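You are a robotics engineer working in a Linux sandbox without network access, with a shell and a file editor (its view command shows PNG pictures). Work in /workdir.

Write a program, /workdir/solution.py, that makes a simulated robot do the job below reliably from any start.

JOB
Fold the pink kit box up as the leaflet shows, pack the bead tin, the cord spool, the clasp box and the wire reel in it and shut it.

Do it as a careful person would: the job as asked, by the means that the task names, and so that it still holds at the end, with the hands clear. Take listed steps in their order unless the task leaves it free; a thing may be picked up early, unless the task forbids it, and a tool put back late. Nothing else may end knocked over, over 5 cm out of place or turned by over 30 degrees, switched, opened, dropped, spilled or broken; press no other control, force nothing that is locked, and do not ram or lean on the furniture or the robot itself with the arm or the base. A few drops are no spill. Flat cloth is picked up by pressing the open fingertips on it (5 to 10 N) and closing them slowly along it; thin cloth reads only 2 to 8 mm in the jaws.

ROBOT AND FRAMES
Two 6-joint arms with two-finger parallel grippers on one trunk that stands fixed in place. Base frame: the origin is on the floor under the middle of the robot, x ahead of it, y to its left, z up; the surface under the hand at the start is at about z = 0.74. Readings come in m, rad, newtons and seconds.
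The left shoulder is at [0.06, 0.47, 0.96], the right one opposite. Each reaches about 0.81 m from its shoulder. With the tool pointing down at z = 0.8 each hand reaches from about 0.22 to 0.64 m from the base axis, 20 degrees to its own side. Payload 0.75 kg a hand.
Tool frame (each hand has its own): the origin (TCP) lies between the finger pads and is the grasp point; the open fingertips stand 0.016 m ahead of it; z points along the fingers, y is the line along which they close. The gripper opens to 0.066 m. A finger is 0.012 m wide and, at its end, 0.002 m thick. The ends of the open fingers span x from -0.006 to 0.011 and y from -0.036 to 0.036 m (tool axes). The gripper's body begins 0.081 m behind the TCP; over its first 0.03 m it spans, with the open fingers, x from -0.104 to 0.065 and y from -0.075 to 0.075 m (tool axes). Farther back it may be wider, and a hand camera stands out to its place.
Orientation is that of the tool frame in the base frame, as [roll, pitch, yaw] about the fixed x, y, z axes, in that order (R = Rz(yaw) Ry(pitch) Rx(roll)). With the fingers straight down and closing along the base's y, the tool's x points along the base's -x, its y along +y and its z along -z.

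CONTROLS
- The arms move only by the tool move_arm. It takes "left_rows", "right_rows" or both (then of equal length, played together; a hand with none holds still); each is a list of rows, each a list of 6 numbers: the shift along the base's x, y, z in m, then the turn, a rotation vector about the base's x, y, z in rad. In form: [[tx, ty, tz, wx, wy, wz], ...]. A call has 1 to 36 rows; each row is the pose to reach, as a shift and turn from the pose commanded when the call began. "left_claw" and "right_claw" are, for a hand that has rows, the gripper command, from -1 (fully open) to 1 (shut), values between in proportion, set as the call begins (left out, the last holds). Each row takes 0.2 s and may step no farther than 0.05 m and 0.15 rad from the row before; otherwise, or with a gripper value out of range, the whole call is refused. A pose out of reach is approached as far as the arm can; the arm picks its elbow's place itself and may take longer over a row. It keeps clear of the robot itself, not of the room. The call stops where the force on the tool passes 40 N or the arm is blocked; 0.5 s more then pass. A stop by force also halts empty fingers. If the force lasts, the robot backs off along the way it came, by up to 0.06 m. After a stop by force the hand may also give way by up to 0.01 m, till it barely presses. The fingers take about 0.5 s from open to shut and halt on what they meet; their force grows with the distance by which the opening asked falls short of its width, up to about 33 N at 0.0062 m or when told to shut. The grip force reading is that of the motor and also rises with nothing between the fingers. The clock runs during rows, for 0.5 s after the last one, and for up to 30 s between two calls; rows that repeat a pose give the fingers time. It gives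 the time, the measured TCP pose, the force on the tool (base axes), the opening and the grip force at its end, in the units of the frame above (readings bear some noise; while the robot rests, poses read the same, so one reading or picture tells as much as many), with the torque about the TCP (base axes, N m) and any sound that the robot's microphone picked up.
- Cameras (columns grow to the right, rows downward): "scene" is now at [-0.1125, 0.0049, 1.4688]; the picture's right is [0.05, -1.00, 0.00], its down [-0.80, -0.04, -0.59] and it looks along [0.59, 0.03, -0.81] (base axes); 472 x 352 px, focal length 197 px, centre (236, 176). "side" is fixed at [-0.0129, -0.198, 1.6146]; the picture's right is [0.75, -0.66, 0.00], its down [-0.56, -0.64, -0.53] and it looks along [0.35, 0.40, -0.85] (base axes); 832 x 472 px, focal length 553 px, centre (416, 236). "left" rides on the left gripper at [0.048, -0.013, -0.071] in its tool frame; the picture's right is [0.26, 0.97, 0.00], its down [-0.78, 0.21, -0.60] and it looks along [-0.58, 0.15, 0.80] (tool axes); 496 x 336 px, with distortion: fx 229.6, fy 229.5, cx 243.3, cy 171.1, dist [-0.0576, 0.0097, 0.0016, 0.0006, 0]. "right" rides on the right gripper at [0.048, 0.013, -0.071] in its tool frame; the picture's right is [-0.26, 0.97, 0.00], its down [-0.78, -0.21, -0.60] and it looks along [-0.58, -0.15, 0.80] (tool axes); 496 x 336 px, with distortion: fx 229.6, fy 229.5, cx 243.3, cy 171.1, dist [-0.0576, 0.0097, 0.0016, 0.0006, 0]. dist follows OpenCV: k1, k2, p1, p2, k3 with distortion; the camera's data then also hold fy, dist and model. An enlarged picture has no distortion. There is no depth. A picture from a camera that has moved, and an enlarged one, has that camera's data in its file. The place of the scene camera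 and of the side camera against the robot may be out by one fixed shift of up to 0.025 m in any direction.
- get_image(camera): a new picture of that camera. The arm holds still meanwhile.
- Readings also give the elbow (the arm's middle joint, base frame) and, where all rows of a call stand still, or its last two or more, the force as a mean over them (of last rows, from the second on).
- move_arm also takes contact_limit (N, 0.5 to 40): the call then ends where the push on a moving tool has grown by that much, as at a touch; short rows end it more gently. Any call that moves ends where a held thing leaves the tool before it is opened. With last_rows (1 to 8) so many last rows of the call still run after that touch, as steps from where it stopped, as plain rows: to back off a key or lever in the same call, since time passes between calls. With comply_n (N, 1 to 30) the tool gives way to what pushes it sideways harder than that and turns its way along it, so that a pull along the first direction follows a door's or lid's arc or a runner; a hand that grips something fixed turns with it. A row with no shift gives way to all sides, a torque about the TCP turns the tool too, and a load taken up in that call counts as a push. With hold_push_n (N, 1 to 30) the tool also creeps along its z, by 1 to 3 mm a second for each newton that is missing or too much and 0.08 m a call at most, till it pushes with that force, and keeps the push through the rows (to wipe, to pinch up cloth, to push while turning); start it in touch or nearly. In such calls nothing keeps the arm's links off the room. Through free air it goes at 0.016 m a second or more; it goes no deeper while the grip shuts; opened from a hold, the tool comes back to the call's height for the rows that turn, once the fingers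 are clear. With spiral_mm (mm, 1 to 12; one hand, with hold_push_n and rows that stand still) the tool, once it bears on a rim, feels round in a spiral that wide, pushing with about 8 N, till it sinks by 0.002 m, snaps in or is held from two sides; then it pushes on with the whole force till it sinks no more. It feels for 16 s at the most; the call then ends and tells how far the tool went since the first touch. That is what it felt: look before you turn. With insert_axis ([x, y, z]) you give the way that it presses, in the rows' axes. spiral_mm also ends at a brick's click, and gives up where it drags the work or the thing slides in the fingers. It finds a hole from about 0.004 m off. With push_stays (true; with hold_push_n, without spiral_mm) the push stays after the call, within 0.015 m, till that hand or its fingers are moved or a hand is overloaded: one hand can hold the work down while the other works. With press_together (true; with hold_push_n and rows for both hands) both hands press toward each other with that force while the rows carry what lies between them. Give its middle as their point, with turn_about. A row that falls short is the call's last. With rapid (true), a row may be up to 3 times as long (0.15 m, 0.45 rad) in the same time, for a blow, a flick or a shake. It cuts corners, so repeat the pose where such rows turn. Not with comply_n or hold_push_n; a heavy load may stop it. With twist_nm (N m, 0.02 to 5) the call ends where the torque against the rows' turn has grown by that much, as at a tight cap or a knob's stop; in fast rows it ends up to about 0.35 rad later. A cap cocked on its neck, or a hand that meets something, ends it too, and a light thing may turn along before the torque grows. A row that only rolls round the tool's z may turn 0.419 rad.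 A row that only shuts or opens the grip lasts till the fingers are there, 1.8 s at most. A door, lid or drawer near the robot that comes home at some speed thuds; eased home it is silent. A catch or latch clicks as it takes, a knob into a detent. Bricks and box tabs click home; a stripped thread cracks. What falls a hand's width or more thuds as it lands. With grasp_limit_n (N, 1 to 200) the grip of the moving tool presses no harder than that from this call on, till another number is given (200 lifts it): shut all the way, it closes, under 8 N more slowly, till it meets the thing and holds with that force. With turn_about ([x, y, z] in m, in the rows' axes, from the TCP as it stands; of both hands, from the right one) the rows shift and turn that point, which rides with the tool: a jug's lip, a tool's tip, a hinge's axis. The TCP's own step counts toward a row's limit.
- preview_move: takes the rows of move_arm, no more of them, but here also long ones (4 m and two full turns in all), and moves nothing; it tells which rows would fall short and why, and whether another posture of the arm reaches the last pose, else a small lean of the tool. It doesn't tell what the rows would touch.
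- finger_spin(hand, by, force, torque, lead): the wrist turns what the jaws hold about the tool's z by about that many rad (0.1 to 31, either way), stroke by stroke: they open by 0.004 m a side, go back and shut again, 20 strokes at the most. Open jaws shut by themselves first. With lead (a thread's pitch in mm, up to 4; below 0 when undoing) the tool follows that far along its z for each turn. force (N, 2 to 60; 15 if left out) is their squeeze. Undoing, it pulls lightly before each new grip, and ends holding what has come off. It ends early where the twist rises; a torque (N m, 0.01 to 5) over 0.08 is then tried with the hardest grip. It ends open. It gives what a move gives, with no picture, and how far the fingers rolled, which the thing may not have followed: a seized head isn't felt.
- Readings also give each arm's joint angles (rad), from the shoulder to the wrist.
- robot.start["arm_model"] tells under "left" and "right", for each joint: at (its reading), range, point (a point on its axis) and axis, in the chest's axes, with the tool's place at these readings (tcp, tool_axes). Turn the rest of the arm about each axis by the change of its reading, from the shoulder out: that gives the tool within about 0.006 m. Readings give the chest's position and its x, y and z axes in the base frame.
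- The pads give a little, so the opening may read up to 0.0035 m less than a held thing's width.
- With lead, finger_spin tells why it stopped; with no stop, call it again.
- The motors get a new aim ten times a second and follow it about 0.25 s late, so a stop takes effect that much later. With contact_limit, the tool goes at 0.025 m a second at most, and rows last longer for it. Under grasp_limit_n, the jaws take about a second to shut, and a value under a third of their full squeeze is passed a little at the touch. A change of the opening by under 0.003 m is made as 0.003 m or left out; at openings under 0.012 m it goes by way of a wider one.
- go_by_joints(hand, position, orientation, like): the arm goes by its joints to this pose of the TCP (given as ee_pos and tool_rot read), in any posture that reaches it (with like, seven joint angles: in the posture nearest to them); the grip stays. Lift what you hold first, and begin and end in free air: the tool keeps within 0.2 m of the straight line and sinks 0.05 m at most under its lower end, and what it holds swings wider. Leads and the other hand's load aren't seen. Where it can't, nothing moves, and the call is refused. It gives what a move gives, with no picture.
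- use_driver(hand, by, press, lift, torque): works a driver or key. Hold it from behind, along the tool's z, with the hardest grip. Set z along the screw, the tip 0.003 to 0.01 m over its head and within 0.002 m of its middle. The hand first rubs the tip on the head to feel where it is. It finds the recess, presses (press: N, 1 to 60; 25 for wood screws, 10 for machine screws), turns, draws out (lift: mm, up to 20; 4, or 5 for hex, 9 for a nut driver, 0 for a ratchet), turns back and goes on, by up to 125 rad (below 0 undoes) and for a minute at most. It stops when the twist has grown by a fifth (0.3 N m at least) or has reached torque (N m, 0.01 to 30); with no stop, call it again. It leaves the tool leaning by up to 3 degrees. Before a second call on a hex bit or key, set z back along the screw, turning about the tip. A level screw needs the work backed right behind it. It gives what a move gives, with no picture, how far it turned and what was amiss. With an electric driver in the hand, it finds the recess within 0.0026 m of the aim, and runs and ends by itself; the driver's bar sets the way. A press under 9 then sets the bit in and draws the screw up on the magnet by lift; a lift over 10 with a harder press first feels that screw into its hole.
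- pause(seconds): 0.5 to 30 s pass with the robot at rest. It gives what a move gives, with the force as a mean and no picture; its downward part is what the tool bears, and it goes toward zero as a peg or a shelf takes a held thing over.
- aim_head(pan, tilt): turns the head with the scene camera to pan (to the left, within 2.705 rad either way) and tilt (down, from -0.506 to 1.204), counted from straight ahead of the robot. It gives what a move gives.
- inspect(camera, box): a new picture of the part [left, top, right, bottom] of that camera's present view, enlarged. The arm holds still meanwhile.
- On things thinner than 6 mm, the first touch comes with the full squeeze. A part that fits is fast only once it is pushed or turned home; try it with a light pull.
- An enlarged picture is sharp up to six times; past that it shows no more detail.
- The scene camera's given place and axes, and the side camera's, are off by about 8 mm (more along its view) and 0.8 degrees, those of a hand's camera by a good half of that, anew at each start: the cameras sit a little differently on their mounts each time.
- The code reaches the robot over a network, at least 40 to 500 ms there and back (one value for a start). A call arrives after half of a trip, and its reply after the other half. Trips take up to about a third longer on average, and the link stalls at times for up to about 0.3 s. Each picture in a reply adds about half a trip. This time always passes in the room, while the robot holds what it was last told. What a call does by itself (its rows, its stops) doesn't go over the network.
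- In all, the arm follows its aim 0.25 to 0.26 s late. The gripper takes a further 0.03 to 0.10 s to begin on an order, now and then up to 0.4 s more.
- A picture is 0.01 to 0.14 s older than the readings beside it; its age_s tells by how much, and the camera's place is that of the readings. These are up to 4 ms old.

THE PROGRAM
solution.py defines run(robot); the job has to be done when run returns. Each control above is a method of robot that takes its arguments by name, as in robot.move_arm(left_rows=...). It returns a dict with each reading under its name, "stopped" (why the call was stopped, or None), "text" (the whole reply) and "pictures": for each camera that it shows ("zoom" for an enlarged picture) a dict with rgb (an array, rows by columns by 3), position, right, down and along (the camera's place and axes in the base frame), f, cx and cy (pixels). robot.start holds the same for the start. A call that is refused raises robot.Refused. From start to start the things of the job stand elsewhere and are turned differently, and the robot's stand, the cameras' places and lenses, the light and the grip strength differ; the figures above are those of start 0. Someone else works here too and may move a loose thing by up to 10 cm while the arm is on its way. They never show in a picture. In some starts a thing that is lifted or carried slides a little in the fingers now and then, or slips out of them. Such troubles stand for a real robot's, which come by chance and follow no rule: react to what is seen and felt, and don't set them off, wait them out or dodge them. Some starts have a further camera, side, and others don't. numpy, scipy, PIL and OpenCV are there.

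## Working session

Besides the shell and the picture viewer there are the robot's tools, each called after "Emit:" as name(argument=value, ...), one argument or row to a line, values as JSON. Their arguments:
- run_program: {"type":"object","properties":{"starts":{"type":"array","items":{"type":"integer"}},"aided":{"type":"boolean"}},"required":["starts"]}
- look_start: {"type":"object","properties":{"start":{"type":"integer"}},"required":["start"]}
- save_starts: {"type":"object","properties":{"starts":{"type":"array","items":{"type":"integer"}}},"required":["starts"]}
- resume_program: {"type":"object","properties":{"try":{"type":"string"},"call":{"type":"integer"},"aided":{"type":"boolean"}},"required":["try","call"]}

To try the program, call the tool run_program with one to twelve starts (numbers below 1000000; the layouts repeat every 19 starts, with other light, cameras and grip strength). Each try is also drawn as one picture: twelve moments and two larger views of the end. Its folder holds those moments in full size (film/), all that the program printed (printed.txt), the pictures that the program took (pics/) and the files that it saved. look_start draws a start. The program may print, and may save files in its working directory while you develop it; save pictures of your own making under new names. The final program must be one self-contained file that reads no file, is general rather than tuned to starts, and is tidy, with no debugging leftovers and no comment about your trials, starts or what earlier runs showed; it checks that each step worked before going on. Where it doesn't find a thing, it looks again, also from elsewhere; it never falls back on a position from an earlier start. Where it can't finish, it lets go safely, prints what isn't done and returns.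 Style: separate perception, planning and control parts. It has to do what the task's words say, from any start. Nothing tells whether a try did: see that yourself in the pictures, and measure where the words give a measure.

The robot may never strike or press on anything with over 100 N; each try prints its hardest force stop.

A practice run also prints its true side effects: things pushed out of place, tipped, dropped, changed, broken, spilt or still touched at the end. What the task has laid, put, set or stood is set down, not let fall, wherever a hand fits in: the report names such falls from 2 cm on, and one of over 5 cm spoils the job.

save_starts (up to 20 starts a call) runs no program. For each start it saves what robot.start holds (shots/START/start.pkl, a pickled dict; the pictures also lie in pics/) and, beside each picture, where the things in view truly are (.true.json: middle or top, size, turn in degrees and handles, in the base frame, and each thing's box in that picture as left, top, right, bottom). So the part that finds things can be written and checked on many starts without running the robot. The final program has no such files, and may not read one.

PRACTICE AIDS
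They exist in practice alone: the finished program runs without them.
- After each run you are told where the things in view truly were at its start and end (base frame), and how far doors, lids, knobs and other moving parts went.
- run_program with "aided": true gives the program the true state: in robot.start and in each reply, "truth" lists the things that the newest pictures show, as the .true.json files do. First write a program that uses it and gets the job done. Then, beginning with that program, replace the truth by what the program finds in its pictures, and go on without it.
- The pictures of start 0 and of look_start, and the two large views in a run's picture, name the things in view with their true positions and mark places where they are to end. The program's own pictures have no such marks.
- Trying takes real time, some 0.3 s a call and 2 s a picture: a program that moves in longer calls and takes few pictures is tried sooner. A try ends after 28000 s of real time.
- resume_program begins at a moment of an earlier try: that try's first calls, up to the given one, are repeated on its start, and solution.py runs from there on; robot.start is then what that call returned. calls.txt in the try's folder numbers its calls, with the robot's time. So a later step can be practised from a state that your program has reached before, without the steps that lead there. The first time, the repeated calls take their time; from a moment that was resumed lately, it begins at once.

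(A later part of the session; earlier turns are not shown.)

Emit:
run_program(
  starts=[3,11],
  aided=true,
)

```text
start 3: the program ran to its end; ended at 896 s after 542 calls; force stops 0; side effects: none; picture: runs/066_start3/film.png
truly, at the start (base frame, m): pink kit box middle [0.369, 0.145, 0.741], turned -68.0 degrees; bead tin middle [0.417, -0.165, 0.759], turned -80.0 degrees; pink kit box inside top [0.37, 0.145, 0.743], turned -68.0 degrees; cord spool middle [0.403, -0.087, 0.759], turned -80.0 degrees; clasp box middle [0.324, -0.1, 0.759], turned -80.0 degrees; wire reel middle [0.338, -0.179, 0.758], turned -80.0 degrees; pink kit box front wall middle [0.28, 0.11, 0.741], turned to -0.0 degrees (shut 90.0, open 0.0); pink kit box wall top middle [0.255, 0.1, 0.741], turned to -0.0 degrees (shut 90.0, open 0.0); pink kit box right front ear middle [0.319, 0.006, 0.741], turned to -0.0 degrees (shut 90.0, open 0.0); pink kit box right side middle [0.409, 0.042, 0.741], turned to 0.0 degrees (shut 90.0, open 0.0); pink kit box inner wall middle [0.23, 0.09, 0.741], turned to 0.0 degrees (shut 90.0, open 0.0); goods board middle [0.37, -0.133, 0.745], turned -80.0 degrees; pink kit box back wall middle [0.457, 0.18, 0.741], turned to -0.0 degrees (shut 90.0, open 0.0); pink kit box left front ear middle [0.237, 0.211, 0.741], turned to -0.0 degrees (shut 90.0, open 0.0); pink kit box left side middle [0.328, 0.247, 0.741], turned to 0.0 degrees (shut 90.0, open 0.0); pink kit box right back ear middle [0.497, 0.077, 0.741], turned to 0.0 degrees (shut 90.0, open 0.0)
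truly, at the end (base frame, m): pink kit box middle [0.329, 0.054, 0.741], turned 1.0 degrees; bead tin middle [0.297, 0.028, 0.752], turned 10.0 degrees; pink kit box inside top [0.329, 0.056, 0.743], turned 1.0 degrees; cord spool middle [0.297, 0.086, 0.752], turned 10.0 degrees; clasp box middle [0.364, 0.087, 0.752], turned 90.0 degrees; wire reel middle [0.365, 0.031, 0.751], turned 7.0 degrees; pink kit box back wall middle [0.328, 0.127, 0.765], turned to 87.3 degrees (shut 90.0, open 0.0); pink kit box right back ear middle [0.388, 0.123, 0.765], turned to 89.5 degrees (shut 90.0, open 0.0); pink kit box left back ear middle [0.268, 0.121, 0.765], turned to 89.4 degrees (shut 90.0, open 0.0); pink kit box lid middle [0.329, 0.061, 0.789], turned to 92.6 degrees (shut 90.0, open 0.0); pink kit box right lid wing middle [0.411, 0.059, 0.771], turned to 88.6 degrees (shut 90.0, open 0.0); pink kit box right side middle [0.416, 0.055, 0.765], turned to 89.2 degrees (shut 90.0, open 0.0); pink kit box left lid wing middle [0.247, 0.057, 0.771], turned to 88.8 degrees (shut 90.0, open 0.0); pink kit box left side middle [0.242, 0.053, 0.765], turned to 89.2 degrees (shut 90.0, open 0.0); kit box leaflet middle [0.528, 0.558, 0.873], turned -89.0 degrees; pink kit box wall top middle [0.33, -0.015, 0.789], turned to 77.8 degrees (shut 90.0, open 0.0)
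truly, parts that move: pink kit box front wall turns from 90 (shut) to 0 (open) degrees: -0 at the start, -0 to 91.3 on the way, 89.5 at the end; pink kit box wall top turns from 90 (shut) to 0 (open) degrees: -0 at the start, -0 to 88.6 on the way, 77.8 at the end; pink kit box right front ear turns from 90 (shut) to 0 (open) degrees: -0 at the start, -38.7 to 150.4 on the way, 89.6 at the end; pink kit box right side turns from 90 (shut) to 0 (open) degrees: 0 at the start, 0 to 149.2 on the way, 89.2 at the end; pink kit box inner wall turns from 90 (shut) to 0 (open) degrees: 0 at the start, 0 to 102 on the way, 101.1 at the end; pink kit box back wall turns from 90 (shut) to 0 (open) degrees: -0 at the start, -1 to 90.6 on the way, 87.3 at the end; pink kit box left front ear turns from 90 (shut) to 0 (open) degrees: -0 at the start, -29 to 150 on the way, 89.6 at the end; pink kit box left side turns from 90 (shut) to 0 (open) degrees: 0 at the start, -0.1 to 147 on the way, 89.2 at the end
EXC

start 11: the program ran to its end; ended at 102 s after 47 calls; force stops 0; side effects: kit board was pushed out of place; picture: runs/066_start11/film.png
truly, at the start (base frame, m): pink kit box middle [0.321, 0.228, 0.741], turned -68.0 degrees; bead tin middle [0.398, -0.135, 0.759], turned -67.0 degrees; pink kit box inside top [0.323, 0.228, 0.743], turned -68.0 degrees; cord spool middle [0.367, -0.061, 0.759], turned -67.0 degrees; clasp box middle [0.293, -0.092, 0.759], turned -67.0 degrees; wire reel middle [0.324, -0.166, 0.758], turned -67.0 degrees; goods board middle [0.345, -0.113, 0.745], turned -67.0 degrees; pink kit box right side middle [0.362, 0.125, 0.741], turned to 0.0 degrees (shut 90.0, open 0.0); pink kit box right front ear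 middle [0.271, 0.089, 0.741], turned to -0.0 degrees (shut 90.0, open 0.0); pink kit box front wall middle [0.233, 0.193, 0.741], turned to -0.0 degrees (shut 90.0, open 0.0); pink kit box wall top middle [0.208, 0.183, 0.741], turned to -0.0 degrees (shut 90.0, open 0.0); pink kit box right back ear middle [0.45, 0.16, 0.741], turned to 0.0 degrees (shut 90.0, open 0.0); pink kit box back wall middle [0.41, 0.263, 0.741], turned to -0.0 degrees (shut 90.0, open 0.0); pink kit box inner wall middle [0.183, 0.173, 0.741], turned to 0.0 degrees (shut 90.0, open 0.0); pink kit box left side middle [0.281, 0.33, 0.741], turned to 0.0 degrees (shut 90.0, open 0.0); pink kit box left front ear middle [0.19, 0.294, 0.741], turned to -0.0 degrees (shut 90.0, open 0.0)
truly, at the end (base frame, m): pink kit box middle [0.321, 0.228, 0.741], turned -68.0 degrees; bead tin middle [0.346, -0.411, 0.759], turned -69.0 degrees; pink kit box inside top [0.323, 0.228, 0.743], turned -68.0 degrees; cord spool middle [0.317, -0.336, 0.759], turned -69.0 degrees; clasp box middle [0.242, -0.365, 0.759], turned -69.0 degrees; wire reel middle [0.272, -0.44, 0.758], turned -69.0 degrees; goods board middle [0.294, -0.388, 0.745], turned -69.0 degrees; pink kit box left side middle [0.281, 0.33, 0.741], turned to 0.0 degrees (shut 90.0, open 0.0); pink kit box left back ear middle [0.369, 0.365, 0.741], turned to 0.0 degrees (shut 90.0, open 0.0); pink kit box left front ear middle [0.19, 0.294, 0.741], turned to -0.0 degrees (shut 90.0, open 0.0); pink kit box left lid wing middle [0.46, 0.389, 0.741], turned to 0.0 degrees (shut 90.0, open 0.0); pink kit box back wall middle [0.41, 0.263, 0.741], turned to -0.0 degrees (shut 90.0, open 0.0); pink kit box front wall middle [0.233, 0.193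, 0.741], turned to -0.0 degrees (shut 90.0, open 0.0); pink kit box wall top middle [0.208, 0.183, 0.741], turned to -0.0 degrees (shut 90.0, open 0.0); pink kit box lid middle [0.494, 0.296, 0.741], turned to 0.0 degrees (shut 90.0, open 0.0); pink kit box inner wall middle [0.183, 0.173, 0.741], turned to 0.0 degrees (shut 90.0, open 0.0)
truly, parts that move: pink kit box right side turns from 90 (shut) to 0 (open) degrees: 0 at the start, 0 to 0 on the way, 0 at the end; pink kit box right front ear turns from 90 (shut) to 0 (open) degrees: -0 at the start, -0 to -0 on the way, -0 at the end; pink kit box front wall turns from 90 (shut) to 0 (open) degrees: -0 at the start, -0 to -0 on the way, -0 at the end; pink kit box wall top turns from 90 (shut) to 0 (open) degrees: -0 at the start, -0 to -0 on the way, -0 at the end; pink kit box right back ear turns from 90 (shut) to 0 (open) degrees: 0 at the start, 0 to 0 on the way, 0 at the end; pink kit box back wall turns from 90 (shut) to 0 (open) degrees: -0 at the start, -0 to -0 on the way, -0 at the end; pink kit box inner wall turns from 90 (shut) to 0 (open) degrees: 0 at the start, 0 to 0 on the way, 0 at the end; pink kit box left side turns from 90 (shut) to 0 (open) degrees: 0 at the start, 0 to 0 on the way, 0 at the end
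EXC
```

```bash
cd /workdir; ls runs | tail -8; tail -n 14 runs/066_start3/out.txt | cut -c1-220; echo ------; tail -n 22 runs/066_start11/out.txt | cut -c1-220
```

```text
060_start7
061_start7
062_start7
063_start7
064_start7
065_start7
066_start11
066_start3
  File "solution.py", line 1426, in run
    try: main(Spy(robot))
         ~~~~^^^^^^^^^^^^
  File "solution.py", line 1575, in main
    slide_board(bench,bench.board_home.xy,0.015)
    ~~~~~~~~~~~^^^^^^^^^^^^^^^^^^^^^^^^^^^^^^^^^
  File "solution.py", line 974, in slide_board
    bench.see_board()
    ~~~~~~~~~~~~~~~^^
  File "solution.py", line 1510, in see_board
    record(self,'board',self.body.look(cube(c,0.13)));t=self.body.robot.truth['goods board']
                                                        ~~~~~~~~~~~~~~~~~~~~~^^^^^^^^^^^^^^^
KeyError: 'goods board'

------
cal right 4 5 [-0.3 -0.5 -0.6  0.7  1.1  0.3  0.1 -0.8  0.3  1.2 -0.2 -0.2 -0.9 -0.3  0.3  1.3 -0.4  1.1 -0.   0.1 -0.2 -0.   0.1 -0.   0.3  0.4  0.1 -0.1  0.4  0. ] 2
board [0.345, -0.113, 0.745] -67.0
board [0.345, -0.113, 0.745] -67.0
board [0.294, -0.388, 0.745] -69.0
Traceback (most recent call last):
  File "solution.py", line 1426, in run
    try: main(Spy(robot))
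         ~~~~^^^^^^^^^^^^
  File "solution.py", line 1550, in main
    centre_blank(bench)
    ~~~~~~~~~~~~^^^^^^^
  File "solution.py", line 998, in centre_blank
    bench.drag(starts, ends, 11)
    ~~~~~~~~~~^^^^^^^^^^^^^^^^^^
  File "solution.py", line 908, in drag
    self.hover(side, way, SHUT)
    ~~~~~~~~~~^^^^^^^^^^^^^^^^^
  File "solution.py", line 882, in hover
    above = shifted(way, max(0.015, TABLE + height - way.tip[2]) * EZ)
                                                     ^^^^^^^
AttributeError: 'NoneType' object has no attribute 'tip'
```

```bash
cd /workdir/dev; wc -l src/* x0.py x.py devkit.py build.py; cat src/10_geometry.py src/20_arm.py src/30_box.py
```

```text
   66 src/10_geometry.py
  101 src/20_arm.py
   93 src/30_box.py
  180 src/40_see.py
  234 src/50_plan.py
  176 src/60_control.py
  153 src/70_job.py
  231 src/75_fold.py
   55 src/80_pack.py
   93 src/85_shut.py
  113 x0.py
   34 x.py
   44 devkit.py
    9 build.py
 1582 total
"""Folds the pink kit box, packs the four goods in it and shuts it.

Parts: geometry, the arm's model, the box's model, perception, planning, control and the job.
Lengths are in metres and angles in radians unless a name or a comment says otherwise.
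"""
import itertools
import re
from collections import namedtuple

import cv2
import numpy as np
from scipy.ndimage import map_coordinates
from scipy.optimize import least_squares
from scipy.spatial import cKDTree
from scipy.spatial.transform import Rotation

# ======================================================================== geometry

MM = 0.001
DEG = np.pi / 180
EX, EY, EZ = np.eye(3)
TABLE = 0.74
SIDES = {"left": 1, "right": -1}
OTHER = {"left": "right", "right": "left"}


class Failed(Exception):
    """A step did not work."""


def unit(v):
    v = np.asarray(v, float)
    return v / np.linalg.norm(v)


def turn(vector):
    """Rotation matrix of a rotation vector."""
    return cv2.Rodrigues(np.asarray(vector, float))[0]


def turn_vector(matrix):
    return Rotation.from_matrix(matrix).as_rotvec()


def wrap(angle):
    return (angle + np.pi) % (2 * np.pi) - np.pi


def tool_frame(z, x):
    """Tool axes with the fingers along z and the tool's x as near as may be to x."""
    z = unit(z)
    x = unit(np.asarray(x, float) - z * np.dot(x, z))
    return np.column_stack([x, np.cross(z, x), z])


def within(corners, points):
    """Which points lie in a convex polygon, going by x and y."""
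    edges = np.roll(corners, -1, 0) - corners
    off = points[:, None] - corners
    sides = edges[:, 0] * off[..., 1] - edges[:, 1] * off[..., 0]
    return (sides >= 0).all(1) | (sides <= 0).all(1)


DOWN = tool_frame(-EZ, -EX)


# ======================================================================== the arm's model

UPPER_ARM, UPPER_ARM_BEND, FOREARM, HAND = 0.30585, 0.196, 0.30, 0.1997
TIP = np.array([0.003, 0.0, 0.0165])
WRIST_TO_TOOL = np.array([[0, 0, 1.0], [0, 1, 0], [-1, 0, 0]])
STIFFNESS = np.array([80.0, 380.0, 380.0, 65.0, 120.0, 11.0])
SAG = np.array([0.0, 2.85, 2.65, 15.5, 10.0, 20.0]) * 1e-3
PLAY = np.array([5.7, 3.3, 8.2, 2.9, 1.7, 5.8]) * 1e-3
PLAY_PER_LOAD = np.array([0.0, 1.33, 0.0, 0.0, 0.0, 0.0]) * 1e-3
USUAL_JOINTS = np.array([0.0, 0.6, 1.3, 0.0, 1.0, 0.0])

# How far an arm may differ from its readings: the turn and shift of its base and of its camera,
# and for each joint an offset, a flex under load and an error of scale.
ERROR_SPREAD = np.concatenate([[0.005, 0.005, 0.015], [0.012, 0.012, 0.005], [0.012] * 3, [0.004] * 3,
                               [0.02, 0.02, 0.02, 0.04, 0.04, 0.02],
                               [1e-4, 0.002, 0.004, 0.005, 0.005, 1e-4], [0.008] * 3 + [0.002] * 3])


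class ArmModel:
    """Kinematics of one arm, as its readings have them and as the cameras show them to be."""

    def __init__(self, side, shoulder):
        self.side = side
        self.shoulder = np.asarray(shoulder, float)
        self.error = np.zeros(len(ERROR_SPREAD))

    def chain(self, q):
        """A point on each joint's axis, the axes, and the TCP's place and orientation."""
        waist = turn(EZ * q[0])
        lean = q[1] + UPPER_ARM_BEND
        elbow = self.shoulder + waist @ [UPPER_ARM * np.sin(lean), 0, UPPER_ARM * np.cos(lean)]
        forearm = waist @ turn(EY * (q[1] + q[2] - np.pi / 2)) @ turn(EX * q[3])
        wrist = elbow + FOREARM * forearm[:, 0]
        hand = forearm @ turn(EY * q[4]) @ turn(EX * q[5])
        points = np.array([self.shoulder, self.shoulder, elbow, wrist, wrist, wrist])
        axes = np.array([EZ, waist[:, 1], waist[:, 1], forearm[:, 0], forearm[:, 1], hand[:, 0]])
        return points, axes, wrist + HAND * hand[:, 0], hand @ WRIST_TO_TOOL

    def read_pose(self, q):
        return self.chain(q)[2:]

    def read_joints(self, position, rotation):
        """Joint angles of a read TCP pose; beyond reach the arm comes out straight."""
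        wrist = position - HAND * rotation[:, 2] - self.shoulder
        span = min(np.linalg.norm(wrist), UPPER_ARM + FOREARM - 1e-6)
        waist = np.arctan2(wrist[1], wrist[0])
        at_shoulder = np.arccos((UPPER_ARM ** 2 + span ** 2 - FOREARM ** 2) / (2 * UPPER_ARM * span))
        at_elbow = np.arccos((UPPER_ARM ** 2 + FOREARM ** 2 - span ** 2) / (2 * UPPER_ARM * FOREARM))
        shoulder = np.arctan2(np.hypot(*wrist[:2]), wrist[2]) - at_shoulder - UPPER_ARM_BEND
        elbow = np.pi - at_elbow + UPPER_ARM_BEND
        m = (turn(EZ * waist) @ turn(EY * (shoulder + elbow - np.pi / 2))).T @ rotation @ WRIST_TO_TOOL.T
        return np.array([waist, shoulder, elbow, np.arctan2(m[1, 0], -m[2, 0]),
                         np.arccos(np.clip(m[0, 0], -1, 1)), np.arctan2(m[0, 1], m[0, 2])])

    def load(self, q):
        """Torque of the arm's own weight about each joint."""
        points, axes, _, rotation = self.chain(q)
        shoulder, elbow, wrist = points[1:4]
        torque = np.zeros(6)
        for joints, mass, centre in ((2, 0.8, shoulder + 0.68 * (elbow - shoulder)),
                                     (3, 0.74, elbow + 0.6 * (wrist - elbow)),
                                     (6, 0.75, wrist + rotation @ [-0.01, 0, 0.085])):
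            lever = centre - points[:joints]
            torque[:joints] += 9.81 * mass * (lever[:, 0] * axes[:joints, 1] - lever[:, 1] * axes[:joints, 0])
        return torque

    def tip_jacobian(self, q):
        points, axes, position, rotation = self.chain(q)
        return np.cross(axes, position + rotation @ TIP - points).T

    def joint_error(self, q):
        usual = USUAL_JOINTS - [0.8 * SIDES[self.side], 0, 0, 0, 0, 0]
        return self.error[12:18] + self.error[18:24] * self.load(q) + self.error[24:30] * (q - usual)

    def tip_pose(self, q):
        """True place of the shut fingertips and true tool axes at the read joint angles."""
        position, rotation = self.read_pose(q + self.joint_error(q))
        base = turn(self.error[:3])
        return self.shoulder + self.error[3:6] + base @ (position + rotation @ TIP - self.shoulder), base @ rotation

    def solve(self, tip, rotation):
        """Read joint angles that truly bring the fingertips to this pose."""
        base = turn(self.error[:3])
        position = self.shoulder + base.T @ (tip - rotation @ TIP - self.shoulder - self.error[3:6])
        true = self.read_joints(position, base.T @ rotation)
        return true - self.joint_error(true - self.joint_error(true))

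    def camera_pose(self, q, mount):
        """True axes and place of the hand's camera; mount holds the given ones in the tool frame."""
        tip, rotation = self.tip_pose(q)
        return rotation @ mount[0] @ turn(self.error[6:9]), tip + rotation @ (mount[1] + self.error[9:12] - TIP)


def finger_points(gap, fingers):
    """Points on the fingers' edges, in tool axes from the shut tip; fingers holds their signs along y."""
    back, across, out = np.meshgrid(np.arange(0, 50.0), np.linspace(0, 1, 5), [0, 1], indexing="ij")
    x = (across - 1) * (5.5 + 0.364 * back) + across * (5.5 + 0.213 * back)
    y = gap / MM / 2 + np.where(out, 1.8 + 0.456 * back, 0.105 * back)
    return MM * np.vstack([np.column_stack([x.ravel(), sign * y.ravel(), -back.ravel()]) for sign in fingers])


# ======================================================================== the box's model
# The box's frame lies in the middle of its floor, half way up the card: x to the lid, y to the left.

CARD = 2.8 * MM
FLOOR = TABLE + CARD
BOARD_HALF, BOARD_TOP = 75 * MM, TABLE + 10 * MM
GOODS = {"bead tin": (44, 44), "cord spool": (40, 40), "clasp box": (46, 34), "wire reel": (44, 44)}  # mm
GOODS_HEIGHT = 18 * MM
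SLOTS = [(29, 33), (29, -33), (-24, 33), (-24, -33)]  # mm
Place = namedtuple("Place", "xy yaw foot", defaults=(TABLE,))
Panel = namedtuple("Panel", "parent pivot outward corners")


def both_halves(half):
    return half + [(x, -y) for x, y in reversed(half)]


def die_cut():
    """The panels of the blank, parents first, from their flat outlines in millimetres."""
    cut = {"floor": (None, (0, 0), (1, 0), both_halves([(-71.6, 86.5), (71.6, 86.5)])),
           "front wall": ("floor", (-71.6, 0), (-1, 0), both_halves([(-118.7, 88.2), (-71.6, 88.2)])),
           "wall top": ("front wall", (-118.7, 0), (-1, 0), both_halves([(-125.2, 84), (-118.7, 84.2)])),
           "inner wall": ("wall top", (-125.2, 0), (-1, 0), both_halves([(-172.2, 81.2), (-125.2, 84)])),
           "back wall": ("floor", (71.6, 0), (1, 0), both_halves([(71.6, 86.5), (118.4, 86.5)])),
           "lid": ("back wall", (118.4, 0), (1, 0), both_halves([(118.4, 82.8), (251.5, 82.8)])),
           "lid flap": ("lid", (251.5, 0), (1, 0), both_halves([(251.5, 77.8), (291.6, 65.4)]))}
    for side, s in SIDES.items():
        for name, parent, pivot, outward, corners in (
                ("side", "floor", (0, 86.5), (0, 1), [(-69.4, 86.5), (-69.4, 133.6), (69.4, 133.6), (69.4, 86.5)]),
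                ("front ear", side + " side", (-68.1, 111), (-1, 0),
                 [(-129.3, 90.1), (-129.3, 122.2), (-109.2, 132), (-68.1, 132), (-68.1, 90.1)]),
                ("back ear", side + " side", (68.1, 111), (1, 0),
                 [(68.1, 90), (68.1, 132), (104.2, 132), (123.4, 122), (123.4, 90)]),
                ("lid wing", "lid", (185, 82.2), (0, 1),
                 [(126.1, 82.2), (127.7, 90), (133, 98), (142, 106), (153, 113), (168.4, 121), (231.1, 121),
                  (246.3, 82.2)])):
            cut[f"{side} {name}"] = (parent, (pivot[0], s * pivot[1]), (outward[0], s * outward[1]),
                                     [(x, s * y) for x, y in corners][::s])
    return {name: Panel(parent, np.append(pivot, 0) * MM, np.append(outward, 0.0),
                        np.pad(np.array(corners, float), ((0, 0), (0, 1))) * MM)
            for name, (parent, pivot, outward, corners) in cut.items()}


PANELS = die_cut()
OUTLINE = MM * np.array(both_halves([
    (-172.2, 30.3), (-175.2, 32), (-175.2, 63.5), (-172.2, 65), (-172.2, 81.2), (-120.3, 84.2), (-120.3, 90.1),
    (-129.3, 90.1), (-129.3, 122.2), (-109.2, 132), (-69.4, 132), (-69.4, 133.6), (69.4, 133.6), (69.4, 132),
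    (104.2, 132), (123.4, 122), (123.4, 90), (120.1, 90), (120.1, 82.8), (126.1, 82.8), (127.7, 90), (133, 98),
    (142, 106), (153, 113), (168.4, 121), (231.1, 121), (246.1, 82.8), (253.1, 82.8), (253.1, 77.3),
    (291.6, 65.4)]))


class Box:
    """Where the box lies and how far each crease is folded."""

    def __init__(self, x, y, yaw, angles=None):
        self.x, self.y, self.yaw = x, y, yaw
        self.angles = {name: 0.0 for name in PANELS} | dict(angles or {})
        self.axes = turn(EZ * yaw)
        self.origin = np.array([x, y, TABLE + CARD / 2])
        self.placed = {"floor": (self.axes, self.origin)}

    def folded(self, angles):
        return Box(self.x, self.y, self.yaw, self.angles | angles)

    def placement(self, name):
        """Rotation and shift that carry a panel from its flat place to its place in the room."""
        if name not in self.placed:
            panel = PANELS[name]
            rotation, shift = self.placement(panel.parent)
            fold = turn(np.array([panel.outward[1], -panel.outward[0], 0]) * self.angles[name])
            self.placed[name] = rotation @ fold, shift + rotation @ (panel.pivot - fold @ panel.pivot)
        return self.placed[name]

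    def on(self, name, flat):
        """Place in the room of points of a panel, given in the flat blank's frame."""
        rotation, shift = self.placement(name)
        return np.asarray(flat) @ rotation.T + shift

    def at(self, x, y, height):
        """Place in the room of a point given in millimetres, its height counted from the table."""
        return self.origin + self.axes @ [x * MM, y * MM, height * MM - CARD / 2]

    def local(self, point):
        """The reverse of at."""
        return ((point - self.origin) @ self.axes + EZ * CARD / 2) / MM

    def distance(self, other):
        """How far the flat blank's corners lie at most from those of another."""
        flat = np.pad(OUTLINE, ((0, 0), (0, 1)))
        return np.linalg.norm(self.on("floor", flat) - other.on("floor", flat), axis=1).max()
```

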